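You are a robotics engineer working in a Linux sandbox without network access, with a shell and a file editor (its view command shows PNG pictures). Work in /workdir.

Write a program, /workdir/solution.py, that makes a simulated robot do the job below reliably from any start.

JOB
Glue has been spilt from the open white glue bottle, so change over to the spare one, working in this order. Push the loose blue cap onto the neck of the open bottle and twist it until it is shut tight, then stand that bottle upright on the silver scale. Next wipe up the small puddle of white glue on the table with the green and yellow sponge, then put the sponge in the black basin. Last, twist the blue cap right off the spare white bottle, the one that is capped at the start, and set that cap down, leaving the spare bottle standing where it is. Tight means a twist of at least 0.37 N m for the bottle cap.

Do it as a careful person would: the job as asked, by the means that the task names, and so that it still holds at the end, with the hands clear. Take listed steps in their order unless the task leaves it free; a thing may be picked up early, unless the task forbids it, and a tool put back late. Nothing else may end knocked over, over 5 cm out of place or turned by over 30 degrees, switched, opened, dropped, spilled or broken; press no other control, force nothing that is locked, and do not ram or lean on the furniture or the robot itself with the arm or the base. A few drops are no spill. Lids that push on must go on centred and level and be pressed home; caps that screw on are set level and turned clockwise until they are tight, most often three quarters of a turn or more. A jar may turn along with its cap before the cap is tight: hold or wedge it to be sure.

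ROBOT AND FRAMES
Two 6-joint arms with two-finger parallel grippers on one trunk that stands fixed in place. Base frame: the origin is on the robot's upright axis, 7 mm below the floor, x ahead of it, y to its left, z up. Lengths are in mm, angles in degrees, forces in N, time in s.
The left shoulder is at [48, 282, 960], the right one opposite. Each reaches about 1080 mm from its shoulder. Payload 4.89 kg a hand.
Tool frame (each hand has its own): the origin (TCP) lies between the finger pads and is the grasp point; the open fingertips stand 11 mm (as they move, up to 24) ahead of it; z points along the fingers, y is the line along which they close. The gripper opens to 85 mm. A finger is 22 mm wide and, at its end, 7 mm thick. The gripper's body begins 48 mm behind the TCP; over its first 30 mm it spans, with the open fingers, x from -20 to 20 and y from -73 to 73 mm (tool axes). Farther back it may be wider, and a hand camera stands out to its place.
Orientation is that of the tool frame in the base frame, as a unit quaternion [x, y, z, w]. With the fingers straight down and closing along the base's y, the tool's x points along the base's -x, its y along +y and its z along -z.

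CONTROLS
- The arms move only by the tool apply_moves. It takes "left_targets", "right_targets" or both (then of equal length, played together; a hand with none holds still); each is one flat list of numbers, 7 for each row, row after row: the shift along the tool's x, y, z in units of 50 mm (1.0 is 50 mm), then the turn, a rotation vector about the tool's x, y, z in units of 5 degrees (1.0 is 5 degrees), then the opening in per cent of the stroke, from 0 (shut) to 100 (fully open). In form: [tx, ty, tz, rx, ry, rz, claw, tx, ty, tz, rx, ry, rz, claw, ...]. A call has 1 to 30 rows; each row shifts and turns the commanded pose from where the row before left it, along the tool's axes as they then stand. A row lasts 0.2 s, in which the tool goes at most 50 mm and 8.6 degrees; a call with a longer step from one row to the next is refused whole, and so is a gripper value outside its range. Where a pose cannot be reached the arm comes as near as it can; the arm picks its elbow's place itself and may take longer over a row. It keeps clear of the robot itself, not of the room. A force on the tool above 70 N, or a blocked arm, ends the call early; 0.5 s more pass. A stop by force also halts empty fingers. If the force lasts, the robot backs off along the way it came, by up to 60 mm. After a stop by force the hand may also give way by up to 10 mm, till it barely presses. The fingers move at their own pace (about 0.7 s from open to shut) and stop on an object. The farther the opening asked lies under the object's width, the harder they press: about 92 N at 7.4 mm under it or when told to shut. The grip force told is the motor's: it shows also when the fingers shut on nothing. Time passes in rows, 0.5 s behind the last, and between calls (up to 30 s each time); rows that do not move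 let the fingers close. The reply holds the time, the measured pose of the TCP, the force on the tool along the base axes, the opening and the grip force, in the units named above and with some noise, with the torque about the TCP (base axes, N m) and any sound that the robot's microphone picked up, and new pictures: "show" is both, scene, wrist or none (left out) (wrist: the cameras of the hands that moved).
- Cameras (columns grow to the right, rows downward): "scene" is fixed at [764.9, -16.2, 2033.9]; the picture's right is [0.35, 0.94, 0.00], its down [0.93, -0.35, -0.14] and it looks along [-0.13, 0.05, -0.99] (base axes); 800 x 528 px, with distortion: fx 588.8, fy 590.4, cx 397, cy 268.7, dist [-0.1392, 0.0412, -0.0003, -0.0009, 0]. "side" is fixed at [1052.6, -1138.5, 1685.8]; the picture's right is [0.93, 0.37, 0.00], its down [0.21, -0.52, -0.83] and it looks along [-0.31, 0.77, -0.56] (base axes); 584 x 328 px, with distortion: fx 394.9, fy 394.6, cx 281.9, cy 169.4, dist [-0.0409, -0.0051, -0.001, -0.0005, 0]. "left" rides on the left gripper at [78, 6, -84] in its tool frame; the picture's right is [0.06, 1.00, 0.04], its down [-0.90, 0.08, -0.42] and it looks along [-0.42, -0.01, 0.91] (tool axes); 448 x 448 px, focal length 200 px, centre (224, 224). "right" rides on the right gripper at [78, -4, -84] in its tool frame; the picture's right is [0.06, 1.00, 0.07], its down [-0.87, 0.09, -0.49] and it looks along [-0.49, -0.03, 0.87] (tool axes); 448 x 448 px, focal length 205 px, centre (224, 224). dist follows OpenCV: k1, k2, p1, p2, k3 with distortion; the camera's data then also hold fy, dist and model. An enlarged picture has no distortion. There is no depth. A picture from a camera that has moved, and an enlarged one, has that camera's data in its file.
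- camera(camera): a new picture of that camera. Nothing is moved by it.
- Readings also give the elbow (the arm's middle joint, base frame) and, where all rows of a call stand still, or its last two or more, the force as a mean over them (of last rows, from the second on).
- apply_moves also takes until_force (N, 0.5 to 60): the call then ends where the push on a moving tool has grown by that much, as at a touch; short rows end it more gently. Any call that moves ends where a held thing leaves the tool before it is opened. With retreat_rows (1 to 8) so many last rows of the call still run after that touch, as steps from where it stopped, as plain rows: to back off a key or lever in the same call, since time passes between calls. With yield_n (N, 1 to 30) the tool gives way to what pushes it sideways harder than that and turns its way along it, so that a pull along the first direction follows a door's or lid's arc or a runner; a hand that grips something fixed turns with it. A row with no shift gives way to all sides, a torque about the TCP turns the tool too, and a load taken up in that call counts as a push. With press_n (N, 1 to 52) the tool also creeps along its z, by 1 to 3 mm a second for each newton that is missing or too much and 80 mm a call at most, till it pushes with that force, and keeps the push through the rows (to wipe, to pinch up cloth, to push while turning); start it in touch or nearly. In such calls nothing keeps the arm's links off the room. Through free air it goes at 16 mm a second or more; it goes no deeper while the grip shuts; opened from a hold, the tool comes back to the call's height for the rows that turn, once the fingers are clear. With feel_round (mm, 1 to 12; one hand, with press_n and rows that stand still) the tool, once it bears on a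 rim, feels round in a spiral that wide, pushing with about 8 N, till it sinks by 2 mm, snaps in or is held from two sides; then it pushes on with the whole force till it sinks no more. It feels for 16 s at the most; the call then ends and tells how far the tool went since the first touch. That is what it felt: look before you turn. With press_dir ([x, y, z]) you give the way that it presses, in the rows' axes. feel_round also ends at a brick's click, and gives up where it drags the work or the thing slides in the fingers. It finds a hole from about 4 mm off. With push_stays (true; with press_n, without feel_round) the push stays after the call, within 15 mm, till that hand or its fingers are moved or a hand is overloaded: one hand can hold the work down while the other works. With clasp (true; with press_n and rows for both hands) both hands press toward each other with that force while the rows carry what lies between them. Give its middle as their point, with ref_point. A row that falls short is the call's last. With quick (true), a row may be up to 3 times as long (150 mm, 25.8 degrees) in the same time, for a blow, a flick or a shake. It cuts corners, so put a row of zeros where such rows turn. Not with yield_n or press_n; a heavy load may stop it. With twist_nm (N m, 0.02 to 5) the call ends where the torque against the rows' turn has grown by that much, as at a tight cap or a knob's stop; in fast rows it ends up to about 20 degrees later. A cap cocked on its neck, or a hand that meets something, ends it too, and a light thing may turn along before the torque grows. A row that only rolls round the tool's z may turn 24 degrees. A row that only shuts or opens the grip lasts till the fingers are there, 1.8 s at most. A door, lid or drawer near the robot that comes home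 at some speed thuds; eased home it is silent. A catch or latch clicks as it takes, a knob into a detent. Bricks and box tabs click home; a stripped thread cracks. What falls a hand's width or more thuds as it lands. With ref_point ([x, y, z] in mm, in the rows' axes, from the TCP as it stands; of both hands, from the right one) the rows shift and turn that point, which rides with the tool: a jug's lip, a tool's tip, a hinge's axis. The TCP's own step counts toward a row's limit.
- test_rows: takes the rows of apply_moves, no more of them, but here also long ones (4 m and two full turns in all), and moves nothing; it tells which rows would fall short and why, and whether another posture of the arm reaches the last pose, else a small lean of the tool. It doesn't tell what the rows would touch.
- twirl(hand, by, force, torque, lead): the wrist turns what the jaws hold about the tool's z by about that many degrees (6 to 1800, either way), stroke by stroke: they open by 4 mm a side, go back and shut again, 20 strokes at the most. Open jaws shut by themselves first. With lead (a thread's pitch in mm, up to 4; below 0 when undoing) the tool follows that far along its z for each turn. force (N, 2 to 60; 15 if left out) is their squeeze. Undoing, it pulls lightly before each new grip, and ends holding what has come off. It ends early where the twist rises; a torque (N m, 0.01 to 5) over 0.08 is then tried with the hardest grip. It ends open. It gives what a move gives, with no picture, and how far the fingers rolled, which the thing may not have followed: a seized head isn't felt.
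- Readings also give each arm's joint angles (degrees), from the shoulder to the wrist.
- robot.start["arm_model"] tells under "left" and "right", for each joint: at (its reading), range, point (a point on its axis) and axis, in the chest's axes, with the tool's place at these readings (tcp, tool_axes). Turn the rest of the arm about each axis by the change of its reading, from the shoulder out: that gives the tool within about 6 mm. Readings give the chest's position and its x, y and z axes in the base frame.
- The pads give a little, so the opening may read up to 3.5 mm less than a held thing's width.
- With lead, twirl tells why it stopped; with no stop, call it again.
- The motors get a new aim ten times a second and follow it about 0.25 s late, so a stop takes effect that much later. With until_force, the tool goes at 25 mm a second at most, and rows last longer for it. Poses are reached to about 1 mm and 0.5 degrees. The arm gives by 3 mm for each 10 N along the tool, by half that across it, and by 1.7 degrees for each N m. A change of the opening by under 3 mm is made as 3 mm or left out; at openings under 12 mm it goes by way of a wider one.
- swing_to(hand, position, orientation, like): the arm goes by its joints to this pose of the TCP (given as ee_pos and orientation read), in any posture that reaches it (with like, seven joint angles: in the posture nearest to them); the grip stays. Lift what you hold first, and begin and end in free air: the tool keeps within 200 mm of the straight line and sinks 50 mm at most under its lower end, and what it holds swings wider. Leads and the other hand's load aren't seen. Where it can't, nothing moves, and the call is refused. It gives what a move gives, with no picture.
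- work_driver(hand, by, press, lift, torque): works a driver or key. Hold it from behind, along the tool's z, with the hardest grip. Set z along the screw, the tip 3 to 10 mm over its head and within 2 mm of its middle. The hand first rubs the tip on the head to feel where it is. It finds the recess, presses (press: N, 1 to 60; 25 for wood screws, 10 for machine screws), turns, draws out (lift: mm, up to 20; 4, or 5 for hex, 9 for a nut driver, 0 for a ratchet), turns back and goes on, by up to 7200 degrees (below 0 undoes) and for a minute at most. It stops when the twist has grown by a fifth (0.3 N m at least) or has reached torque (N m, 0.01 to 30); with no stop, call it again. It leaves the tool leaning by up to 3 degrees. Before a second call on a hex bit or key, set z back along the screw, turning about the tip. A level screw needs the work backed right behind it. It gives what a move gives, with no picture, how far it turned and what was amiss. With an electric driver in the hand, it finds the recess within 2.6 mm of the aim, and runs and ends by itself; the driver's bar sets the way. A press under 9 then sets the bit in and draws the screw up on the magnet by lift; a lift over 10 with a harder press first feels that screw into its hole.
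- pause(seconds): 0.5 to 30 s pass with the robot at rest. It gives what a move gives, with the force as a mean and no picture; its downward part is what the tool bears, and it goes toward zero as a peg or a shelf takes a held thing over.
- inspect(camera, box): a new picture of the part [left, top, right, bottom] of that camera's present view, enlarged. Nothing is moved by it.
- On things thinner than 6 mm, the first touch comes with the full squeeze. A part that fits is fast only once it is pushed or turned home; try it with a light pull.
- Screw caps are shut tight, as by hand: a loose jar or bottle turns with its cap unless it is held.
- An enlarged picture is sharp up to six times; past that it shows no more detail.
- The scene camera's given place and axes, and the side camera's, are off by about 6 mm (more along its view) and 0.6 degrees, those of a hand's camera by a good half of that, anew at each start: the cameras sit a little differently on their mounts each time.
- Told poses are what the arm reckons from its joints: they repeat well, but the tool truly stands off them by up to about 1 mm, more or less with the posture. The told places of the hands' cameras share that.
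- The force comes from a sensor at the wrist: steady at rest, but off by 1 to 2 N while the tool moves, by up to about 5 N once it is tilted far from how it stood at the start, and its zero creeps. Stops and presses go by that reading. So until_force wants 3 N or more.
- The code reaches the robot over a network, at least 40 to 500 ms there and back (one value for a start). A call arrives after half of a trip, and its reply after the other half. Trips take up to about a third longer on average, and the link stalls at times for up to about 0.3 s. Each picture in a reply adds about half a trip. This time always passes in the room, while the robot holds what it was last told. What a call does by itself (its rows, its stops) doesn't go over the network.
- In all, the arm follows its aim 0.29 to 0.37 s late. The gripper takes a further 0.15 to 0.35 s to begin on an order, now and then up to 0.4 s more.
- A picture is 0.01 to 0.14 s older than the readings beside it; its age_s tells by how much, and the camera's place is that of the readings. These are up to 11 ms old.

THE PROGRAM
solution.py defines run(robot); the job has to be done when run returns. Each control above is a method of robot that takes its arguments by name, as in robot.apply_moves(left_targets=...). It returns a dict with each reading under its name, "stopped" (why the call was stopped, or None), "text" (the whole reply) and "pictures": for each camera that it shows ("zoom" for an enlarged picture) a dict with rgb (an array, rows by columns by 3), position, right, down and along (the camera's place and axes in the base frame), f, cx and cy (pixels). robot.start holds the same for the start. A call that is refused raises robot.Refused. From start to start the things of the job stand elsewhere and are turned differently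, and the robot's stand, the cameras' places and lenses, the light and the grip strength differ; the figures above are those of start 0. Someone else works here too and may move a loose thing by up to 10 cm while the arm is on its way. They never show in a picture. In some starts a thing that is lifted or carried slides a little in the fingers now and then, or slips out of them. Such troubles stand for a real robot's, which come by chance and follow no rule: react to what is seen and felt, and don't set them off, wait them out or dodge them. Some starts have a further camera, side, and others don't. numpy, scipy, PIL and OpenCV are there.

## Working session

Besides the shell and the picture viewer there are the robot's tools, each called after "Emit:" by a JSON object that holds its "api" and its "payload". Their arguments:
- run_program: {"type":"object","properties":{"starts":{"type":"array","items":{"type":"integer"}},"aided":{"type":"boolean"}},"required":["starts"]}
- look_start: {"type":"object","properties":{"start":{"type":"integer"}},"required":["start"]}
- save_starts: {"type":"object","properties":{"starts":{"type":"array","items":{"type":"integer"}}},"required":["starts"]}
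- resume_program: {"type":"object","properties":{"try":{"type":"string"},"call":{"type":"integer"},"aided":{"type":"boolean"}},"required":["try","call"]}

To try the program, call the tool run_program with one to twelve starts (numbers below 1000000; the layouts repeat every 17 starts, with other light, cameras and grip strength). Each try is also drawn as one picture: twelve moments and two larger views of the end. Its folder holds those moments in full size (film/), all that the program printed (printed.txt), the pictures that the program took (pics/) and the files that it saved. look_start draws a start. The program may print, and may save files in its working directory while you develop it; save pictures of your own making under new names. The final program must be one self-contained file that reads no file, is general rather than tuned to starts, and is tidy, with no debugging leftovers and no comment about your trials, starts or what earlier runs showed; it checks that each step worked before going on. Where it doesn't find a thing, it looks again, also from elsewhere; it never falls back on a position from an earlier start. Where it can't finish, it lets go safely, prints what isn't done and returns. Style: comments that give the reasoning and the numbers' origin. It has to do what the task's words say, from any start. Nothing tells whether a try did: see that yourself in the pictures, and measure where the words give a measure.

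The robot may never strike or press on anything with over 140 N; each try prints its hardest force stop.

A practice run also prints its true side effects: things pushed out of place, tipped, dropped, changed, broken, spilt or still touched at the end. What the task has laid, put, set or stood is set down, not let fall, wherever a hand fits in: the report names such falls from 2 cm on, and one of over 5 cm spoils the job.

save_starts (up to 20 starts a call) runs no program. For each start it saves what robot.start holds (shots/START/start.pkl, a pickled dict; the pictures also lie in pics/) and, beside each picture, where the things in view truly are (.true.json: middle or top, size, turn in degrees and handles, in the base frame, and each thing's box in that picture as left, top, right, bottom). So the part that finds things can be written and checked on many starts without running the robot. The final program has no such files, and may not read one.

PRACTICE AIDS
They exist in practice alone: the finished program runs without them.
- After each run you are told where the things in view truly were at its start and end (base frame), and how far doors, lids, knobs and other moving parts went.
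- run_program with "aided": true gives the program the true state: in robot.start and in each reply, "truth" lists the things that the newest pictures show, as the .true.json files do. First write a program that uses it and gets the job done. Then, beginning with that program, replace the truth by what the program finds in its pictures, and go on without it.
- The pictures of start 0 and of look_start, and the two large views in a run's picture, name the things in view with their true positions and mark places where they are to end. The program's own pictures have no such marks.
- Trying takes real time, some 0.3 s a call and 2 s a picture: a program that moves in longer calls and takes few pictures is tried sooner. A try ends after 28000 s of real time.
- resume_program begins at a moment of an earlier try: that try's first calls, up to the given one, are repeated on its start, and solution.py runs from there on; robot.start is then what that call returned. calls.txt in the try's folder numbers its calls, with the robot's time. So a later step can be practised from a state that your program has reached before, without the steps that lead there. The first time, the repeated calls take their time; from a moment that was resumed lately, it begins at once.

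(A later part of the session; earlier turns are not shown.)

```bash
cd /workdir && cat dev/p1_arm.py
```

```text
"""Change over to the spare glue bottle.

One hand holds a bottle from the side while the other works its cap from above. Things are
found roughly by the scene camera and measured by a hand's camera just before they are touched.
Lengths are in mm, angles in degrees, forces in N, torques in N m, places in the base frame.
"""
import collections
import itertools

import cv2
import numpy as np
from scipy import ndimage
from scipy.optimize import least_squares
from scipy.spatial.transform import Rotation

# Shapes of the things at size 1. The workplace is scaled as a whole, so one measured factor
# (Bench.size) gives all their dimensions.
CAP_R, CAP_H = 20.6, 17.0
CAP_GRIP = 42.4                       # across its ribs, as the fingers feel it
BODY_R, BODY_H = 38.5, 132.0
NECK_R, RIM_H = 18.2, 191.0
COLLAR_R, COLLAR_H = 20.9, 172.5      # the thin blue ring under the thread
CAPPED_H = 194.5                      # top of a cap that is screwed home
SPONGE_L, SPONGE_W, SPONGE_H = 96.0, 64.0, 34.0
BASIN_R, BASIN_H, BASIN_FLOOR = 174.0, 139.0, 4.0
SCALE_L, SCALE_W, SCALE_H = 236.0, 182.0, 20.0

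STROKE = 85.0                         # the gripper's full opening
UP = np.array([0.0, 0.0, 1.0])


class Trouble(Exception):
    """A step did not work out; it may be tried again after a fresh look."""


# ---------------------------------------------------------------------------------------------
# Poses and arms
#
# A pose is [x, y, z, yaw, lean]. The fingers always close along a level line. With no lean they
# point down and the camera trails the heading given by yaw; lean tips them toward that heading.
# Yaw is not wrapped, so that a path between two poses never crosses the wrist's stop.

def pose(xy, z, yaw=0.0, lean=0.0):
    return np.array([xy[0], xy[1], z, yaw, lean], float)


def shifted(p, by):
    return p + np.r_[by, 0.0, 0.0]


def heading(degrees):
    return np.array([np.cos(np.radians(degrees)), np.sin(np.radians(degrees))])


def bearing(v):
    return float(np.degrees(np.arctan2(v[1], v[0])))


def apart(a, b):
    """Level distance between two places."""
    return float(np.hypot(a[0] - b[0], a[1] - b[1]))


def turn(vector):
    return cv2.Rodrigues(np.asarray(vector, float))[0]


def axes(p):
    """The tool's axes at a pose, as columns."""
    return turn(UP * np.radians(p[3])) @ turn([0, -np.radians(p[4]), 0]) @ np.diag([-1.0, 1, -1])


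def placing(point, xy, z, yaw, lean):
    """The pose that has this point of the tool frame at a place."""
    p = pose(xy, z, yaw, lean)
    return shifted(p, -axes(p) @ point)


def between(a, b, mm, degrees):
    """Poses after a, up to b, in even steps no longer than these."""
    d = b - a
    n = max(1, int(np.ceil(max(np.linalg.norm(d[:3]) / mm, np.linalg.norm(d[3:]) / degrees))))
    return [a + d * i / n for i in range(1, n + 1)]


def tip_lead(gap):
    """How far the fingertips stand ahead of the TCP: they swing on 57 mm links, from the
    stated 11 mm when open to 24 mm when shut."""
    return np.sqrt(57.15 ** 2 - (gap / 2 - 6) ** 2) - 33.0


def pinch(xy, z, yaw, lean, gap):
    """The pose in which the 22 mm wide fingers reach down to the height z beside a place.

    The more they lean, the nearer to their lower corner they take it: the pads are deepest there.
    """
    sine = heading(lean)[1]
    return placing([11 * sine, 0, tip_lead(gap)], xy, z + 11 * (abs(sine) - sine ** 2), yaw, lean)


def hand_balls(gap):
    """Balls [x, y, z, r] in the tool frame that fill the hand."""
    tip, half = tip_lead(gap), gap / 2
    balls = [[0, 0, -70, 26], [0, 0, -110, 42], [0, 0, -145, 43], [0, 0, -185, 46],    # the body
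             [80, 0, -94, 25], [55, 0, -110, 20]]                                      # the camera
    for side in (-1, 1):
        balls += [[0, side * (half + 3), tip - 10, 12], [0, side * (half + 7), tip - 30, 13],
                  [0, side * (half + 18), tip - 50, 17], [0, side * (44 + half / 4), -68, 21],
                  [-44, side * 9, -95, 17], [-44, side * 9, -118, 17]]    # a box opposite the camera
    return np.array(balls, float)


# What a hand carries: its name, its width between the fingers, the lean at which it is upright,
# and (in the tool frame) the middle of its underside and balls that fill it.
Load = collections.namedtuple("Load", "name width lean foot balls")


class Arm:
    """One arm: its kinematics, its latest readings and its moves."""

    # Seeds for the two wrist postures. Only with the wrist flipped can the hand lie level with
    # its camera and the forearm above it, clear of the table.
    UPRIGHT = (10, 0, 0, 85, 85, 90, 10)
    FLIPPED = (5, -5, 0, 110, 5, -75, 0)

    def __init__(self, robot, side, readings):
        self.robot, self.side, self.readings = robot, side, readings
        self.sign = 1 if side == "left" else -1
        model = robot.start["arm_model"][side]
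        chest, origin = np.array(readings["chest axes"]), np.array(readings["chest position"])
        self.zero, self.limits = np.array(model["at"]), np.array(model["range"])
        self.pivots = np.array(model["point"]) @ chest + origin
        self.hinges = np.array(model["axis"]) @ chest
        self.zero_tcp = np.array(model["tcp"]) @ chest + origin
        self.zero_axes = (np.array(model["tool_axes"]) @ chest).T
        self.first_tcp, self.first_axes = self.reading("ee_pos"), self.axes
        self.mount_error = np.zeros(6)            # the camera's shift and turn, tool frame
        self.opening = min(self.gap, STROKE)      # the opening last asked for
        self.load = None

    def reading(self, name):
        return np.array(self.readings[f"{self.side}_{name}"], float)

    @property
    def gap(self):
        return float(self.reading("finger_gap"))

    @property
    def joints(self):
        return self.reading("joint angles")

    @property
    def flipped(self):
        return self.joints[5] < 0

    @property
    def axes(self):
        return Rotation.from_quat(self.reading("orientation")).as_matrix()

    @property
    def pose(self):
        r, q = self.axes, self.joints
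        rough = 180.0 if self.flipped else self.sign * (q[6] - q[0])
        yaw = rough + (bearing(r[:, 1]) - 90 - rough + 180) % 360 - 180
        lean = np.degrees(np.arctan2(r[:2, 2] @ heading(yaw), -r[2, 2]))
        return np.r_[self.reading("ee_pos"), yaw, lean]

    @property
    def foot(self):
        return self.reading("ee_pos") + self.axes @ self.load.foot

    def forward(self, q):
        """TCP, tool axes, and each joint's pivot and hinge line at these joint angles."""
        r, t, pivots, hinges = np.eye(3), np.zeros(3), [], []
        for pivot, hinge, angle in zip(self.pivots, self.hinges, np.radians(q - self.zero)):
            pivots.append(r @ pivot + t)
            hinges.append(r @ hinge)
            r = r @ turn(hinge * angle)
            t = pivots[-1] - r @ pivot
        return r @ self.zero_tcp + t, r @ self.zero_axes, np.array(pivots), np.array(hinges)

    def solve(self, p, seed=None):
        """Joint angles near the seed that reach a pose, or None."""
        q, wanted = np.array(self.joints if seed is None else seed, float), axes(p)
        if q[5] > 0:
            q[6] = q[0] + self.sign * p[3]
        for _ in range(40):
            tcp, r, pivots, hinges = self.forward(q)
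            # 300 mm, about a link's length, count as much as one radian.
            miss = np.r_[(p[:3] - tcp) / 300, cv2.Rodrigues(wanted @ r.T)[0].ravel()]
            if np.abs(miss).max() < 2e-3:
                # Keep off the stops, and off a straight elbow, where the model's 6 mm matter.
                room = np.delete(np.minimum(q - self.limits[:, 0], self.limits[:, 1] - q), 2)
                return q if room.min() > 3 and q[3] > 14 else None
            jac = np.c_[np.cross(hinges, tcp - pivots) / 300, hinges].T
            step = jac.T @ np.linalg.solve(jac @ jac.T + 1e-3 * np.eye(6), miss)
            q += np.degrees(step * min(1.0, 0.4 / np.abs(step).max()))
        return None

    def outward(self, xy):
        """The bearing of a place from the arm's foot."""
        return bearing(np.subtract(xy[:2], self.pivots[0, :2]))

    def yaws(self, xy):
        """Every way to turn the hand over a place, the least twisted first."""
        return [self.outward(xy) + by for by in sorted(range(-135, 136, 15), key=abs)]

    def over(self, xy, z, yaw):
        """The pose that has the load's foot at this point, or the TCP of an empty hand."""
        if self.load:
            return placing(self.load.foot, xy, z, yaw, self.load.lean)
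        return pose(xy, z, yaw)

    def drawn_in(self, p, mm):
        return shifted(p, np.r_[-mm * heading(self.outward(p)), 0.0])

    def reaches(self, xy, z):
        return self.solve(pose(xy, z), self.UPRIGHT) is not None

    def within_reach(self, p):
        """A standpoint for looking, drawn in as far as it has to be."""
        for mm in range(0, 300, 10):
            if self.solve(self.drawn_in(p, mm), self.UPRIGHT) is not None:
                return self.drawn_in(p, mm)
        raise Trouble(f"the {self.side} hand can't get near enough")

    def wound(self, p, direction):
        """A pose turned so that the wrist has the most roll left, clockwise (+1) or not (-1)."""
        roll = self.sign * self.solve(p, self.UPRIGHT)[6]
        return p + [0, 0, 0, direction * (self.limits[6, 1] - 12) - roll, 0]

    def balls(self, q, gap=None):
        """Balls [x, y, z, r] that fill the forearm, the wrist, the hand and its load."""
        tcp, r, pivots, hinges = self.forward(q)
        local = hand_balls(self.gap if gap is None else gap)
        if self.load:
            local = np.r_[local, self.load.balls]
        # The wrist's last two axes cross 100 mm behind the flange; its housings, about 90 mm
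        # thick, stand out a little past the crossings.
        wrist = pivots[6] - 100 * r[:, 2]
        links = [np.linspace(pivots[3], pivots[4], 7),
                 np.linspace(pivots[4], pivots[5] + 0.15 * (pivots[5] - pivots[4]), 4),
                 np.linspace(pivots[5], wrist + 0.2 * (wrist - pivots[5]), 4)]
        centres = np.vstack(links)
        return np.r_[np.c_[local[:, :3] @ r.T + tcp, local[:, 3]],
                     np.c_[centres, np.full(len(centres), 50.0)]]

    def call(self, control, **arguments):
        reply = getattr(self.robot, control)(**arguments)
        self.readings.update(reply)
        return reply

    def send(self, rows, **options):
        """Play rows [shift in mm, turn in degrees]; tells why they were stopped, or None."""
        table = np.c_[np.array(rows, float) / [50, 50, 50, 5, 5, 5],
                      np.full(len(rows), 100 * self.opening / STROKE)]
        for first in range(0, len(table), 30):
            options[f"{self.side}_targets"] = table[first:first + 30].ravel().tolist()
            stopped = self.call("apply_moves", **options)["stopped"]
            if stopped:
                return stopped
        return None

    def follow(self, waypoints, speed=200.0, **options):
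        """Go through poses in straight lines, at so many mm a second."""
        here = self.pose
        poses = []
        for a, b in zip([here] + list(waypoints), waypoints):
            # A row of rest at each corner keeps the lagging arm from cutting it. Turns of 6.5
            # degrees leave room, within the 8.6 allowed, to take out a stray tilt.
            poses += poses[-1:] + between(a, b, speed * 0.2, 6.5)
        rows, at, r = [], here[:3], self.axes
        for p in poses:
            step = np.degrees(cv2.Rodrigues(r.T @ axes(p))[0].ravel())
            step *= min(1.0, 8.5 / max(np.linalg.norm(step), 1e-9))
            rows.append(np.r_[r.T @ (p[:3] - at), step])
            at, r = p[:3], r @ turn(np.radians(step))
        return self.send(rows, **options)

    def go(self, *waypoints, speed=200.0):
        """Follow a path that is meant to be free, and make sure that the hand arrived."""
        stopped = self.follow(waypoints, speed)
        if stopped or np.linalg.norm(self.pose[:3] - waypoints[-1][:3]) > 8:
            raise Trouble(f"the {self.side} hand did not arrive ({stopped or 'it fell short'})")

    def swing(self, p, seed):
        """Change the wrist's posture on the way to a pose."""
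        self.call("swing_to", hand=self.side, position=p[:3].tolist(),
                  orientation=Rotation.from_matrix(axes(p)).as_quat().tolist(),
                  like=self.solve(p, seed).tolist())

    def rise(self, mm, speed=100.0):
        self.go(shifted(self.pose, UP * mm), speed=speed)

    def wait(self, rows=3, **options):
        return self.send(np.zeros((rows, 6)), **options)

    def grip(self, opening):
        self.opening = float(np.clip(opening, 0, STROKE))
        self.wait(1)

    def weigh(self):
        """Upward force on the tool, as a mean at rest."""
        self.wait(3)
        return self.reading("force")[2]

    def touch_down(self, lowest, force=4.0, speed=12.0):
        """Sink until something bears against the hand; False if nothing does by that height."""
        goal = self.pose
        goal[2] = lowest
        return self.follow([goal], speed, until_force=force) is not None

    def screw(self, degrees, lead, per_row, **options):
        """Roll about the tool's z (clockwise from above if positive), following a thread."""
        n = max(1, int(np.ceil(abs(degrees) / per_row)))
        return self.send([[0, 0, lead * degrees / 360 / n, 0, 0, degrees / n]] * n, **options)

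    def roll_room(self, direction):
        """Degrees that the wrist can still roll clockwise (+1) or anticlockwise (-1)."""
        return self.limits[6, 1] - 5 + direction * self.sign * self.joints[6]
```

```bash
cd /workdir && cat dev/p2_vision.py
```

```text
# ---------------------------------------------------------------------------------------------
# Pictures

class Camera:
    """A pinhole camera, from the data that come with a picture."""

    def __init__(self, picture, tool_axes=np.eye(3), mount_error=np.zeros(6)):
        self.told_origin = np.array(picture["position"], float)
        self.told_axes = np.array([picture[k] for k in ("right", "down", "along")], float).T
        self.f, self.centre = picture["f"], np.array([picture["cx"], picture["cy"]]) - 0.5
        self.tool_axes = tool_axes
        self.remount(mount_error)

    def remount(self, error):
        """Correct the told camera by a shift (mm) and a turn (degrees) along the tool's axes."""
        self.origin = self.told_origin + self.tool_axes @ error[:3]
        self.axes = turn(self.tool_axes @ np.radians(error[3:])) @ self.told_axes

    def pixels(self, points):
        local = (np.asarray(points, float) - self.origin) @ self.axes
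        return self.centre + self.f * local[..., :2] / np.maximum(local[..., 2:], 1.0)

    def on_level(self, pixels, z):
        """Where the rays through these pixels cross the height z."""
        flat = (np.atleast_2d(pixels) - self.centre) / self.f
        rays = np.c_[flat, np.ones(len(flat))] @ self.axes.T
        return self.origin[:2] + rays[:, :2] * (z - self.origin[2]) / np.minimum(rays[:, 2:], -1e-3)


class View(Camera):
    """An undistorted picture with its camera. Colours are scaled so that white reads 1."""

    def __init__(self, picture, tool_axes=np.eye(3), mount_error=np.zeros(6)):
        super().__init__(picture, tool_axes, mount_error)
        rgb = cv2.GaussianBlur(np.asarray(picture["rgb"], np.float32), (0, 0), 0.7)
        # The palest fifth of any view here is table or bottle; clipped pixels hide the cast.
        palest = rgb[rgb.min(2) >= np.percentile(rgb.min(2), 80)]
        unclipped = palest[palest.max(1) < 250]
        self.rgb = rgb / np.maximum(np.median(unclipped if len(unclipped) > 200 else palest, 0), 1)


class Plan:
    """A view redrawn as a map of the level z: rows run along x and columns along y."""

    def __init__(self, view, z, low, high, cell):
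        self.low, self.cell = np.array(low, float), cell
        self.xy = np.stack(np.meshgrid(np.arange(low[0], high[0], cell),
                                       np.arange(low[1], high[1], cell), indexing="ij"), -1)
        uv = view.pixels(np.dstack([self.xy, np.full(self.xy.shape[:2], z)])).astype(np.float32)
        self.rgb = cv2.remap(view.rgb, uv, None, cv2.INTER_LINEAR, borderMode=cv2.BORDER_REPLICATE)
        self.seen = ((uv >= 0) & (uv <= np.array(view.rgb.shape[1::-1]) - 1)).all(2)
        self.grey = self.rgb.mean(2)

    def distance(self, place):
        return np.linalg.norm(self.xy - place[:2], axis=2)

    def ring_mean(self, values, inner, outer):
        """Mean of the values over a ring of these radii around each cell."""
        n = int(outer / self.cell) + 1
        r = np.hypot(*np.mgrid[-n:n + 1, -n:n + 1]) * self.cell
        ring = ((r >= inner) & (r <= outer)).astype(np.float32)
        return cv2.filter2D(values.astype(np.float32), -1, ring / ring.sum())

    def peak(self, score):
        """Place and value of the highest score in sight."""
        score = np.where(self.seen, score, -np.inf)
        cell = np.unravel_index(np.argmax(score), score.shape)
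        return self.xy[cell].astype(float), float(score[cell])


def blueness(rgb):
    """Near 0 on the table, about 0.4 on a cap, half that under glare; dark noise is damped."""
    r, g, b = np.moveaxis(rgb, -1, 0)
    # The second term drops the cartons' teal print, the third their magenta.
    return np.minimum.reduce([b - r, 3 * (b - g), 8 * (g - r) + 0.2]) / (b + r + 0.15)


def greenness(rgb):
    """About 0.25 on the sponge's scouring side and under 0.1 on the cartons' pale green."""
    r, g, b = np.moveaxis(rgb, -1, 0)
    return (g - np.maximum(r, b)) / (g + 0.15)


def yellowness(rgb):
    """0.35 or more on the sponge's foam and under 0.25 on bare card."""
    r, g, b = np.moveaxis(rgb, -1, 0)
    return (np.minimum(r, g) - b) / (np.maximum(r, g) + 0.15)


def blobs(mask, least):
    """Outlines (pixel lists) of the patches that cover at least so many pixels."""
    outlines = cv2.findContours(mask.astype(np.uint8), cv2.RETR_EXTERNAL, cv2.CHAIN_APPROX_NONE)[0]
    return [o[:, 0].astype(np.float32) for o in outlines if cv2.contourArea(o) >= least]


def outer_edge(outline):
    """The points of an outline that lie on its convex hull: glare and fingers only dent it."""
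    hull = cv2.convexHull(outline)
    some = outline[::max(1, len(outline) // 200)]
    return some[[cv2.pointPolygonTest(hull, (float(u), float(v)), True) < 1.2 for u, v in some]]


def cylinder_misses(view, edge, xy, bottom, top, radius):
    """By how much each edge pixel's ray misses grazing an upright cylinder."""
    a = view.on_level(edge, top) - xy
    d = view.on_level(edge, bottom) - xy - a
    t = np.clip(-(a * d).sum(1) / np.maximum((d * d).sum(1), 1e-9), 0, 1)
    return np.linalg.norm(a + t[:, None] * d, axis=1) - radius


def find_blue(view, near, within, bottom, top, radius, ring=False, slack=0.06, avoid=()):
    """The blue cylinder (or collar ring) of this shape that stands within reach of a place.

    Gives [x, y, radius] and its edge pixels, or None. slack is the share by which the radius may
    seem to differ, as it does when the height is only roughly known. avoid lists the places of
    other things that look the same.
    """
    px = view.f / (np.r_[near[:2], top] - view.origin).dot(view.axes[:, 2])
    mask = (blueness(view.rgb) > 0.13).astype(np.uint8)
    # Close over the glints on a cap's ribs, about 2 mm wide.
    mask = cv2.morphologyEx(mask, cv2.MORPH_CLOSE, np.ones((int(px) * 2 + 1,) * 2, np.uint8))
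    best = None
    for outline in blobs(mask, (0.15 if ring else 1.0) * (radius * px) ** 2):
        solid = cv2.contourArea(outline) / cv2.contourArea(cv2.convexHull(outline))
        edge = outer_edge(outline)
        guess = view.on_level(edge, (bottom + top) / 2).mean(0)
        if (apart(guess, near) > within + radius or len(edge) < 12 or (solid < 0.7 and not ring)
                or any(apart(guess, place) < 30 for place in avoid)):
            continue
        fit = least_squares(lambda v: cylinder_misses(view, edge, v[:2], bottom, top, v[2]),
                            np.r_[guess, radius], loss="soft_l1", f_scale=0.3)
        close = np.abs(fit.fun) < 0.6 + 1 / px
        spokes = view.on_level(edge[close], (bottom + top) / 2) - fit.x[:2]
        sectors = len(np.unique(np.arctan2(spokes[:, 1], spokes[:, 0]) // (np.pi / 9)))
        u, v = np.clip(view.pixels(np.r_[fit.x[:2], top]), 0, np.array(mask.shape[::-1]) - 1)
        off = abs(fit.x[2] / radius - 1)
        # The neck hides up to half of the collar; a cap shows nearly all of its 18 sectors.
        if (close.mean() > 0.7 and sectors >= (7 if ring else 12) and off < slack + 0.6 / (radius * px)
                and bool(mask[int(v), int(u)]) != ring and apart(fit.x, near) <= within
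                and (best is None or off < best[0])):
            best = off, fit.x, edge[close]
    return best and best[1:]


def calibrate(sightings, xy, bottom, top, radius, height_doubt):
    """Fit a hand camera's mounting error and a blue cylinder to views from several sides.

    Gives the error, the cylinder as [x, y, rise over the given height, size factor], and the
    typical miss in mm.
    """
    def misses(v):
        middle, half = (bottom + top) / 2 + v[8], (top - bottom) / 2 * v[9]
        parts = []
        for view, edge in sightings:
            view.remount(v[:6])
            parts.append(cylinder_misses(view, edge, v[6:8], middle - half, middle + half,
                                         radius * v[9]) / np.sqrt(len(edge)))
        return np.concatenate(parts)

    # An outline is good to about 0.1 mm; the mount is stated to be off by some 3 mm and 0.35
    # degrees, which settles what the views can't tell apart. The size is known as well as the
    # bottle's height is.
    guess = np.r_[np.zeros(6), xy, 0.0, 1.0]
    doubt = np.array([3, 3, 5, 0.35, 0.35, 0.35, 50, 50, height_doubt, height_doubt / CAPPED_H])
    fit = least_squares(lambda v: np.r_[misses(v) / 0.1, (v - guess) / doubt], guess, x_scale="jac")
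    return fit.x[:6], fit.x[6:], np.linalg.norm(misses(fit.x)) / np.sqrt(len(sightings))


def find_table(views, low, high):
    """The height at which the views agree best on what lies flat on the table."""
    heights, costs = np.arange(620.0, 940.0, 5.0), []
    for z in heights:
        plans = [Plan(view, z, low, high, 5.0) for view in views]
        gaps = [np.minimum(np.abs(a.rgb - b.rgb).sum(2), 1.2)[a.seen & b.seen]
                for a, b in itertools.combinations(plans, 2)]
        costs.append(np.concatenate(gaps).mean())
    return float(heights[np.argmin(costs)])


def find_caps(views, z, size, low, high):
    """Places where several views agree on a cap-sized blue patch at the height z, the best first.

    The height tells the loose cap from one on a bottle, which look alike from above.
    """
    sightings = []
    for view in views:
        places = []
        for outline in blobs(blueness(view.rgb) > 0.1, 40):
            hull = cv2.convexHull(outline)
            middle, sides, _ = cv2.minAreaRect(hull)
            place = view.on_level(middle, z)[0]
            depth = (np.r_[place, z] - view.origin).dot(view.axes[:, 2])
            radius = np.sqrt(cv2.contourArea(hull) / np.pi) * depth / view.f
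            # A cap's green lies less than half way from its red to its blue; that of the
            # cartons' teal drops two thirds of the way.
            r, g, b = colour = cv2.getRectSubPix(view.rgb, (5, 5), middle).mean((0, 1))
            if (0.65 < radius / (CAP_R * size) < 1.5 and max(sides) < 1.9 * min(sides)
                    and cv2.contourArea(outline) > 0.7 * cv2.contourArea(hull)
                    and blueness(colour) > 0.05 and g - r < 0.58 * (b - r)
                    and (place > low).all() and (place < high).all()):
                places.append(place)
        sightings.append(places)

    # Uncorrected cameras disagree by up to about 30 mm; a view that misses the cap counts as 40.
    def discord(place):
        return sum(min([40.0] + [apart(place, other) for other in places]) for places in sightings)

    caps = []
    for place in sorted(itertools.chain(*sightings), key=discord):
        if discord(place) < 40 * len(views) - 45 and all(apart(place, cap) > 40 for cap in caps):
            caps.append(place)
    return caps


def find_mouth(view, table, size, low, high):
    """An open bottle seen from above: a dark colourless disc in white surroundings."""
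    plan = Plan(view, table + RIM_H * size, low, high, 1.5)
    palest, darkest = plan.rgb.max(2), plan.rgb.min(2)
    around = plan.ring_mean(np.minimum(darkest, 0.9), 23 * size, 30 * size)
    place, score = plan.peak(around - plan.ring_mean(2 * palest - darkest, 0, 15 * size))
    return place if score > 0.32 else None    # a mouth has about 0.5, the cartons' print 0.2


def find_sponge(view, ground, size, near, within):
    """Middle of the sponge and the heading of its long side, from whichever face is up."""
    best = None
    # The foam's sides are as yellow as its face, so its outline is centred half way up.
    for face, height in ((greenness(view.rgb) > 0.12, 1.0), (yellowness(view.rgb) > 0.27, 0.6)):
        for outline in blobs(face, 100):
            flat = view.on_level(outline, ground + height * SPONGE_H * size).astype(np.float32)
            middle, (a, b), angle = cv2.minAreaRect(flat)
            off = abs(max(a, b) / size / SPONGE_L - 1) + abs(min(a, b) / size / SPONGE_W - 1)
            if (off < 0.4 and cv2.contourArea(flat) > 0.65 * a * b and apart(middle, near) < within
                    and (best is None or off < best[0])):
                best = off, np.r_[middle, (angle + (90 if b > a else 0) + 90) % 180 - 90]


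def find_basin(view, table, size, low, high):
    """The basin's rim: dark all the way round inside, with the pale table outside."""
    plan = Plan(view, table + BASIN_H * size, np.array(low) - 200, np.array(high) + 200, 2.5)
    pale, r = np.clip(plan.grey, 0.12, 0.3), BASIN_R * size       # its shadow counts as pale
    place, score = plan.peak(plan.ring_mean(pale, r, r + 6) - plan.ring_mean(pale, r - 6, r)
                             - plan.ring_mean(pale - 0.12, 0, r - 10) / 2)
    return place if score > 0.025 else None


def find_scale(view, table, size, low, high):
    """Middle of the scale and its heading, from the display toward the pan.

    Its mirror-like top shows anything from grey to white, so it is known by its outline and by
    the dark tare button in one corner.
    """
    plan = Plan(view, table + SCALE_H * size, low, high, 2.0)
    grey = np.log(plan.grey + 0.15)
    slope = np.dstack([ndimage.gaussian_filter(grey, 1.0, order) for order in ((1, 0), (0, 1))])
    dip = ndimage.grey_closing(grey, 13) - grey       # dark spots under 26 mm; the button has 20
    button = (plan.ring_mean(dip, 4 * size, 9 * size) - plan.ring_mean(dip, 12 * size, 16 * size)
              - 2 * plan.ring_mean(np.ptp(plan.rgb, axis=2), 0, 16 * size)) * plan.seen
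    spots = np.argwhere((button == ndimage.maximum_filter(button, 9)) & (button > 0.05))
    # The four straight sides as seen from the button, which sits 92 mm before the middle and
    # 60 mm to its right; each may be met up to 4 mm to either side.
    t = np.linspace(-0.38, 0.38, 20)
    sides = np.array([np.c_[np.full(20, k), t] for k in (-0.5, 0.5)]
                     + [np.c_[t, np.full(20, k)] for k in (-0.5, 0.5)]) * [SCALE_L, SCALE_W]
    normals, to_middle = np.array([[1.0, 0], [1, 0], [0, 1], [0, 1]]), np.array([92.0, 60.0])
    probes = (sides + to_middle) * size + np.arange(-4, 5, 2)[:, None, None, None] * normals[:, None]
    best = 0.65, None                                 # three sides of the four have to show
    for spot in sorted(spots, key=lambda cell: -button[tuple(cell)])[:25]:
        for angle in range(-180, 180, 2):
            r = np.array([heading(angle), heading(angle + 90)])
            cells = np.clip(np.rint(spot + probes @ r / plan.cell), 0, np.array(grey.shape) - 1)
            met = slope[cells[..., 0].astype(int), cells[..., 1].astype(int)] @ r.T
            across = np.abs(met * normals[:, None]).sum(-1) - np.abs(met * normals[:, None, ::-1]).sum(-1)
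            score = np.sqrt(np.clip(across / 0.04, 0, 1)).mean(2).max(0).mean()
            score *= min(1.0, 0.7 + button[tuple(spot)])
            if score > best[0]:
                best = score, np.r_[plan.xy[tuple(spot)] + to_middle * size @ r, angle]
    return best[1]


def find_puddle(views, table, low, high):
    """White on white: a pale patch some 50 mm across whose rim is darker all the way round."""
    total = 0.0
    for view in views:
        plan = Plan(view, table, low, high, 2.0)
        slope = np.dstack([ndimage.gaussian_filter(plan.grey, 0.7, o) for o in ((1, 0), (0, 1))])
        slope -= ndimage.gaussian_filter(slope, (4, 4, 0))        # soft shadows don't count
        closed = np.zeros_like(plan.grey)
        for angle in np.arange(16) * 22.5:
            spoke = np.zeros((41, 41), np.uint8)                  # from 12 to 40 mm out
            spoke[tuple(np.rint(20 + np.outer(heading(angle), np.arange(6, 21))).astype(int))] = 1
            drop = cv2.dilate((-slope @ heading(angle)).astype(np.float32), spoke, borderValue=0)
            closed += np.clip((drop - 0.008) / 0.016, 0, 1) / 16  # the table's grain is below this
        pale = (plan.grey > 0.6) & (np.ptp(plan.rgb, axis=2) < 0.2) & plan.seen
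        closed *= ndimage.distance_transform_edt(pale) * plan.cell > 40
        total = total + ndimage.gaussian_filter(closed ** 2, 3) / len(views)
    plan.seen[:] = True
    place, score = plan.peak(total)
    return place if score > 0.3 else None


def bare_table(view, table, low, high):
    """A map, and for each of its cells how far the bare table reaches around it."""
    plan = Plan(view, table, low, high, 2.0)
    # The cartons' white flaps have the table's colour but show by their edges.
    even = ndimage.gaussian_gradient_magnitude(plan.grey, 1.0) < 0.03
    bare = (plan.grey > 0.5) & (np.ptp(plan.rgb, axis=2) < 0.15) & even & plan.seen
    return plan, ndimage.distance_transform_edt(np.pad(bare, 1))[1:-1, 1:-1] * plan.cell


def find_glue(before, after, table, puddle):
    """Places where glue still shows around a wiped puddle, the largest first.

    Both views are from one standpoint, so the table's own scratches cancel. Under the old puddle
    they can't; there they are told from glue by being dark only, while glue gleams.
    """
    old, new = (Plan(view, table, puddle - 125, puddle + 125, 1.0) for view in (before, after))

    def relief(plan):
        return plan.grey / (cv2.medianBlur(np.clip(plan.grey * 170, 1, 255).astype(np.uint8), 21) / 170) - 1

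    now, then = relief(new), relief(old)
    fresh = np.abs(now) - 1.3 * ndimage.maximum_filter(np.abs(then), 5)
    marks = np.where(new.distance(puddle) < 45, np.maximum(now, -now - 0.08), fresh) > 0.045
    # Leave out the edges of the hand and of other things, which are dark or coloured.
    pale = np.minimum(old.rgb.min(2), new.rgb.min(2)) > 0.55
    marks &= ndimage.distance_transform_edt(pale & new.seen) > 12
    groups, count = ndimage.label(ndimage.binary_dilation(marks, iterations=5))
    spots = [new.xy[marks & (groups == i + 1)] for i in range(count)]
    return [spot.mean(0) for spot in sorted(spots, key=len, reverse=True) if len(spot) >= 8]
```

```bash
cd /workdir && cat dev/p3_bench.py
```

```text
# ---------------------------------------------------------------------------------------------
# The bench: what stands where, and how the arms move among it

LOW, HIGH = (450, -650), (1000, 700)  # the strip of table that the arms can work on
ROOM = 25.0                           # a gap to the next thing that needs no further thought
TIGHT_ROOM = 5.0                      # the least gap that the measured places can vouch for

# Upright rings [along, across, inner radius, outer radius, height] that enclose each thing.
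BOTTLE_RINGS = [[0, 0, 0, BODY_R, 150], [0, 0, 0, 30, 170], [0, 0, 0, COLLAR_R, CAPPED_H]]
RINGS = {
    "used bottle": BOTTLE_RINGS,
    "spare bottle": BOTTLE_RINGS,
    "cap": [[0, 0, 0, CAP_R, CAP_H]],
    "sponge": [[along, 0, 0, 42, SPONGE_H] for along in (-20, 20)],
    "puddle": [[0, 0, 0, 45, 1]],
    "basin": [[0, 0, BASIN_R - 21 * k, BASIN_R, BASIN_H * (4 - k) / 3] for k in (1, 2, 3)],
    "scale": [[SCALE_L * i / 8, SCALE_W * k / 6, 0, 21, SCALE_H]
              for i in np.arange(-3.5, 4) for k in np.arange(-2.5, 3)],
}
BOTTLES = ("used bottle", "spare bottle")

# Balls [along, across, up, radius] that fill the things that get carried.
BALLS = {
    "used bottle": [[0, 0, up, BODY_R] for up in (40, 70, 100, 130)]
                   + [[*heading(angle) * (BODY_R - 8), 10, 12] for angle in range(0, 360, 45)],
    "cap": [[0, 0, CAP_H, CAP_R + 2]],
    "sponge": [[along, across, 17, 19] for along in (-34, 0, 34) for across in (-18, 18)],
}


def first(results):
    return next((result for result in results if result is not None), None)


def backed_off(p, mm):
    """A level hand's pose, so far back from the thing that it points at."""
    return shifted(p, np.r_[mm * heading(p[3]), 0.0])


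class Bench:
    def __init__(self, robot):
        self.robot = robot
        readings = dict(robot.start)
        self.left, self.right = self.arms = [Arm(robot, s, readings) for s in ("left", "right")]
        self.forget()

    def forget(self):
        self.table, self.size = None, None
        self.places = {}                          # name: [x, y], with a heading if it has one
        self.capped = {"used bottle": False, "spare bottle": True}
        self.scene, self.scene_error = None, np.zeros(6)
        self.fresh = set()                        # what was seen since the hands last set out
        for arm in self.arms:
            arm.mount_error = np.zeros(6)

    def other(self, arm):
        return self.right if arm is self.left else self.left

    @property
    def overhead(self):
        """A height of the TCP at which the fingers clear even a bottle on the scale."""
        return self.table + (SCALE_H + CAPPED_H) * self.size + 45

    def ground(self, xy):
        """Height of what a thing would stand on at this place."""
        scale, basin = self.places.get("scale"), self.places.get("basin")
        if scale is not None:
            local = np.array([heading(scale[2]), heading(scale[2] + 90)]) @ (xy[:2] - scale[:2])
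            if (np.abs(local) < np.array([SCALE_L, SCALE_W]) * self.size / 2).all():
                return self.table + SCALE_H * self.size
        if basin is not None and apart(xy, basin) < BASIN_R * self.size:
            return self.table + BASIN_FLOOR * self.size
        return self.table

    # Moving

    def obstacles(self, ignore=()):
        """Rings [x, y, inner radius, outer radius, top] around the things that aren't carried."""
        skip = set(ignore) | {arm.load.name for arm in self.arms if arm.load}
        parts = [np.zeros((0, 5))]
        for name in self.places.keys() - skip:
            place, rings = np.r_[self.places[name], 0.0], np.array(RINGS[name]) * self.size
            frame = np.array([heading(place[2]), heading(place[2] + 90)])
            foot = self.table if name in ("scale", "basin") else self.ground(place)
            parts.append(np.c_[place[:2] + rings[:, :2] @ frame, rings[:, 2:4], foot + rings[:, 4]])
        return np.vstack(parts)

    def clearance(self, arm, waypoints, ignore=(), gap=None):
        """The least gap, up to ROOM, to the things and the other arm along a path.

        It is minus infinity where the path leaves the arm's reach.
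        """
        rings, mate = self.obstacles(ignore), self.other(arm)
        others = mate.balls(mate.joints)
        poses = [p for a, b in zip(waypoints, waypoints[1:]) for p in between(a, b, 20, 12)]
        least, q = ROOM, arm.FLIPPED if waypoints[0][4] < -60 else arm.UPRIGHT
        for p in waypoints[:1] + poses:
            q = arm.solve(p, q)
            if q is None:
                return -np.inf
            balls = arm.balls(q, gap)[:, None]
            out = np.linalg.norm(balls[..., :2] - rings[:, :2], axis=2)
            beside = np.maximum(np.maximum(rings[:, 2] - out, out - rings[:, 3]), 0)
            to_things = np.hypot(beside, np.maximum(balls[..., 2] - rings[:, 4], 0))
            to_arm = np.linalg.norm(balls[..., :3] - others[:, :3], axis=2) - others[:, 3]
            least = min(least, (np.c_[to_things, to_arm] - balls[..., 3]).min())
        return least

    def travel(self, arm, goal, ignore=(), low=False):
        """Go up, across and down to a pose: over everything, or with low no higher than needed."""
        start, self.fresh = arm.pose, set()
        wanted = min(self.clearance(arm, [p], ignore) for p in (start, goal)) - 3
        cruise = min(start[2], goal[2]) if low else self.overhead
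        best = min(wanted, TIGHT_ROOM), None
        for higher, inward in itertools.product((0, 25, 50, 100, 160, 230), (0, 40, 100)):
            route = [arm.drawn_in(pose(p, max(p[2], cruise + higher), *p[3:]), inward)
                     for p in (start, goal)] + [goal]
            room = self.clearance(arm, [start] + route, ignore)
            if room > best[0]:
                best = room, route
            if room > wanted:
                break
        if best[1] is None:
            raise Trouble(f"the {arm.side} arm has no clear way")
        arm.go(*best[1], speed=120 if arm.load else 200)

    def park(self, arm, shift=(0, 0, 0)):
        """Rest a hand out of the scene camera's way.

        An empty one waits before the table's edge with its own camera on the work; a load stays
        upright and over the table.
        """
        x, y, z = np.add((490, 300, 1230), shift)
        rest = pose([x, arm.sign * y], z, -arm.sign * 20, 33)
        if arm.load:
            rest = pose([620, arm.sign * (y + 60)], self.overhead + 15, 0, arm.load.lean)
        if arm.flipped:
            self.travel(arm, self.level_rest(arm))
            arm.swing(rest, arm.UPRIGHT)
        elif self.table is None:
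            arm.go(rest)
        elif np.abs(arm.pose - rest).max() > 3:
            self.travel(arm, rest)

    def level_rest(self, arm):
        """Where a hand changes its posture, well above and before the things."""
        return pose([540, arm.sign * 220], self.overhead + 90, 180 - arm.sign * 25, -82)

    def plan_descent(self, arm, goals, gap, ignore=()):
        """The first of these poses with good room on its way down, or else the roomiest.

        None if even that one is too tight.
        """
        best = TIGHT_ROOM - 2, None
        for goal in goals:
            room = self.clearance(arm, [goal, shifted(goal, UP * 45)], ignore, gap)
            if room > best[0] + 2:
                best = room, goal
            if room > ROOM / 2:
                break
        return best[1]

    def plan_hold(self, arm, name, xy):
        """The level grip on a bottle's body that has the most room; None if none has enough."""
        best = TIGHT_ROOM - 2, None
        # Only from the robot's side of the table: what stands farther back is not on the map.
        for way in sorted(range(-90, 91, 5), key=lambda way: abs(way - arm.outward(xy))):
            # High on the straight wall and pitched 8 degrees down, the wrist clears the table.
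            goal = pose(xy, self.ground(xy) + 100 * self.size, 180 + way, -82)
            q = arm.solve(goal, arm.FLIPPED)
            if q is None or q[5] < -138:          # folded further, the wrist meets the other hand
                continue
            room = self.clearance(arm, [backed_off(goal, 110), goal], [name], STROKE)
            if room > best[0] + 2:
                best = room, goal
            if room == ROOM:
                break
        return best[1]

    def free_spots(self, near, radius, ignore=()):
        """Places with so much bare table around them, the nearest first."""
        plan, bare = bare_table(self.scene, self.table, LOW, HIGH)
        for ring in self.obstacles(ignore):
            # The hand widens toward the wrist, so tall things need a wider berth.
            bare = np.minimum(bare, plan.distance(ring) - ring[3] - (ring[4] - self.table) / 4)
        spots = plan.xy[::6, ::6][bare[::6, ::6] >= radius]
        return sorted(spots, key=lambda spot: apart(spot, near))[:150]

    def plan_landing(self, arm, near, radius, gap):
        """A pose in which the hand or its load comes down on a free spot of the table."""
        z = self.table + (0 if arm.load else tip_lead(gap))
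        goal = first(self.plan_descent(arm, [arm.over(xy, z, yaw) for yaw in arm.yaws(xy)], gap)
                     for spare in (20, 10, 0) for xy in self.free_spots(near, radius + spare)
                     if arm.reaches(xy, self.overhead))
        if goal is None:
            raise Trouble("no free spot on the table is in reach")
        return goal

    # Looking

    def look(self, arm, centre, reach):
        """An enlarged view of the box centre +- reach, by an arm's camera or else the scene's."""
        camera = arm.side if arm else "scene"
        told = self.robot.start["pictures"][camera]
        corners = np.array(centre) + np.array(list(itertools.product((-1, 1), repeat=3))) * reach
        if arm:                                   # take the box along to the camera's told place
            corners = (corners - arm.pose[:3]) @ arm.axes @ arm.first_axes.T + arm.first_tcp
        pixels, frame = Camera(told).pixels(corners), np.array(np.shape(told["rgb"])[1::-1])
        near = np.clip(pixels.min(0), 0, frame - 20)
        box = np.r_[near, np.clip(pixels.max(0), near + 20, frame)].astype(int).tolist()
        picture = self.left.call("inspect", camera=camera, box=box)["pictures"]["zoom"]
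        if arm:
            return View(picture, arm.axes, arm.mount_error)
        return View(picture, mount_error=self.scene_error)

    def look_down(self):
        self.scene = self.look(None, (720, 20, 800), (220, 600, 0))
        return self.scene

    def survey(self, *needed):
        """Park the hands and map the table; look from elsewhere while a thing is missing."""
        if self.fresh >= set(needed):
            return
        for shift in ((0, 0, 0), (-50, 120, 30), (20, -130, 0)):
            for arm in self.arms:
                self.park(arm, shift)
            views = [self.look_down()] + [self.look(arm, (720, arm.sign * 180, 880), (140, 370, 130))
                                          for arm in self.arms]
            if self.table is None:
                self.table = find_table(views, LOW, HIGH)
                self.size = (self.table - 7) / 812        # the table is 812 mm high at size 1
            self.fresh = self.recognise(views)
            if "puddle" in needed:
                self.spot_puddle()
            missing = set(needed) - self.fresh
            if not missing:
                return
        raise Trouble("can't find the " + " or the ".join(sorted(missing)))

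    def recognise(self, views):
        """Put what these views show on the map; gives the names of those things."""
        table, size = self.table, self.size
        found = {
            "scale": first(find_scale(view, table, size, LOW, HIGH) for view in views),
            "basin": first(find_basin(view, table, size, LOW, HIGH) for view in views),
            "sponge": first(find_sponge(view, table, size, (700, -100), 550) for view in views),
            "cap": first(find_caps(views, table + 10, size, LOW, HIGH)),
        }
        # Half way between a cap's height on the table and on the scale serves for both.
        level = CAPPED_H - 10 + SCALE_H / 2 * bool(self.places)
        tops = [(xy, True) for xy in find_caps(views, table + level * size, size, LOW, HIGH)]
        mouth = find_mouth(self.scene, table, size, LOW, HIGH)
        if mouth is not None and all(apart(mouth, xy) > 40 for xy, _ in tops):
            tops.append((mouth, False))
        # The bottles differ only by the cap at first, and by where they last stood later on.
        claims = [(apart(xy, self.places[name]) if name in self.places else rank, name, rank)
                  for name in BOTTLES for rank, (xy, capped) in enumerate(tops)
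                  if name in self.places or capped == self.capped[name]]
        taken = set()
        for distance, name, rank in sorted(claims):
            if distance < 150 and name not in found and rank not in taken:
                found[name], self.capped[name] = tops[rank]
                taken.add(rank)
        found = {name: place for name, place in found.items() if place is not None}
        self.places.update(found)
        # A wide view is stretched toward its corners, where the basin stands.
        if "basin" in found:
            self.places["basin"] = first([self.sight(None, "basin", 40), found["basin"]])
        return set(found)

    def spot_puddle(self):
        """The puddle's thin rim needs closer views: of the table's middle, then of its sides."""
        for y in (50, -250, 350):
            views = [self.look(arm, (690, y, self.table), (130, 200, 0)) for arm in [None] + self.arms]
            place = find_puddle(views, self.table, (LOW[0], y - 260), (HIGH[0], y + 260))
            if place is not None:
                self.places["puddle"] = place
                return self.fresh.add("puddle")

    def blue_part(self, name):
        """Bottom, top and radius of a thing's blue part, and whether that is only the collar."""
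        bottom, top, radius = ((0, CAP_H, CAP_R) if name == "cap" else
                               (COLLAR_H - 1, CAPPED_H, CAP_R) if self.capped[name] else
                               (COLLAR_H - 1, COLLAR_H + 1, COLLAR_R))
        foot = self.ground(self.places[name])
        return (foot + bottom * self.size, foot + top * self.size, radius * self.size,
                name != "cap" and not self.capped[name])

    def sight(self, arm, name, within):
        """A thing's place by a hand's camera, if it lies within so much of its place on the map."""
        near, size = self.places[name][:2], self.size
        if name == "sponge":
            top = self.ground(near) + SPONGE_H * size
            view = self.look(arm, [*near, top], (within + 60, within + 60, 10))
            return find_sponge(view, self.ground(near), size, near, within)
        if name in ("scale", "basin"):
            find, height = (find_scale, SCALE_H) if name == "scale" else (find_basin, BASIN_H)
            reach = within + 185
            view = self.look(arm, [*near, self.table + height * size], (reach, reach, 0))
            place = find(view, self.table, size, near - reach, near + reach)
            return place if place is not None and apart(place, near) < within else None
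        bottom, top, radius, ring = self.blue_part(name)
        view = self.look(arm, [*near, (bottom + top) / 2], (within + 25, within + 25, 12))
        twins = [self.places[other] for other in BOTTLES if other != name]
        found = find_blue(view, near, within, bottom, top, radius, ring, avoid=twins)
        return found and found[0][:2]

    def measure(self, arm, name, allowed):
        """Bring a thing's place up to date. Gives the change; more than allowed is trouble.

        Others may shift things by up to 100 mm, so that is how far around it is looked for.
        """
        place = first(self.sight(arm, name, within) for within in (20, 125))
        if place is None:
            raise Trouble(f"the {name} is not where it was")
        change, self.places[name] = place[:2] - self.places[name][:2], place
        if np.linalg.norm(change) > allowed:
            raise Trouble(f"the {name} is {np.linalg.norm(change):.0f} mm from where it was")
        return change

    def has_moved(self, name):
        """A last look at the scale or the basin, by whichever camera sees enough of it."""
        place = first(self.sight(arm, name, 125) for arm in [None] + self.arms)
        moved = place is not None and apart(place, self.places[name]) > 20
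        if moved:
            self.places[name] = place
        return moved

    def circle(self, arm, name):
        """View a bottle's top from four sides; gives each view with the blue part's outline."""
        xy, (bottom, top, radius, ring) = self.places[name], self.blue_part(name)
        out, sightings = arm.outward(xy), []
        arm.grip(STROKE)                          # shut fingers would hide part of it
        for yaw, up, back in ((0, 90, 65), (90, 55, 15), (-90, 55, 15), (0, 50, 15)):
            stand = pose(xy, self.table + CAPPED_H * self.size + up, out + yaw)
            self.travel(arm, arm.within_reach(arm.drawn_in(stand, back)), low=bool(sightings))
            for within in (20, 125):
                view = self.look(arm, [*xy, top], (within + 25, within + 25, 12))
                found = find_blue(view, xy, within + 10, bottom, top, radius, ring, slack=0.2)
                if found:
                    self.places[name] = xy = found[0][:2]
                    sightings.append((view, found[1]))
                    break
        if len(sightings) < 3:
            raise Trouble(f"the {arm.side} camera can't make out the {name}")
        return sightings

    def true_up(self, arm, name, sightings, height_doubt):
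        """Fit a hand's camera and a bottle's place to views of its blue part.

        Gives the rise and the size factor of that part over what was assumed.
        """
        error, fit, miss = calibrate(sightings, self.places[name], *self.blue_part(name)[:3],
                                     height_doubt)
        if miss > 0.8 or np.abs(error[:3]).max() > 20:
            raise Trouble(f"the views of the {name} disagree")
        arm.mount_error, self.places[name] = error, fit[:2]
        return fit[2:]

    def feel(self, arm, xy, expected, yaw):
        """The height at which the shut fingers meet a surface."""
        arm.grip(0)
        self.travel(arm, pose(xy, expected + tip_lead(0) + 22, yaw), low=True)
        if not arm.touch_down(arm.pose[2] - 44, force=5, speed=10):
            raise Trouble("the fingers felt nothing at the height that was seen")
        height = arm.pose[2] - tip_lead(0)
        arm.rise(expected + 22 - height)
        self.park(arm)
        arm.grip(STROKE)
        return height

    def gauge(self):
        """Find everything, and true up the cameras, the things' size and the table's height."""
        left, right, (used, spare) = self.left, self.right, BOTTLES
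        self.forget()
        self.survey(used, spare)
        collar = self.circle(left, used)
        rise, factor = self.true_up(left, used, collar, 30)
        self.table += rise + COLLAR_H * self.size * (1 - factor)
        self.size *= factor
        self.park(left)
        neck = self.places[used]
        mouth = find_mouth(self.look_down(), self.table, self.size, neck - 80, neck + 80)
        if mouth is None or apart(mouth, neck) > 45:
            raise Trouble("the scene camera and the hand's camera disagree")
        self.scene_error[:2] = neck - mouth
        self.survey(*RINGS)

        # Views from above can't tell a low table from a camera that sits high. Two light
        # touches give both its height and a bottle's to about half a millimetre.
        spot = self.plan_landing(left, self.places["cap"], 15, 0)
        table = self.feel(left, spot, self.table, spot[3])
        cap = self.circle(right, spare)
        xy, top = self.places[spare], table + CAPPED_H * self.size
        arm = right if right.reaches(xy, top + 50) else left
        self.park(self.other(arm))
        top = self.feel(arm, xy, top, arm.outward(xy))
        self.table, self.size = table, (top - table) / CAPPED_H
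        self.true_up(left, used, collar, 0.6)
        self.true_up(right, spare, cap, 0.6)
```

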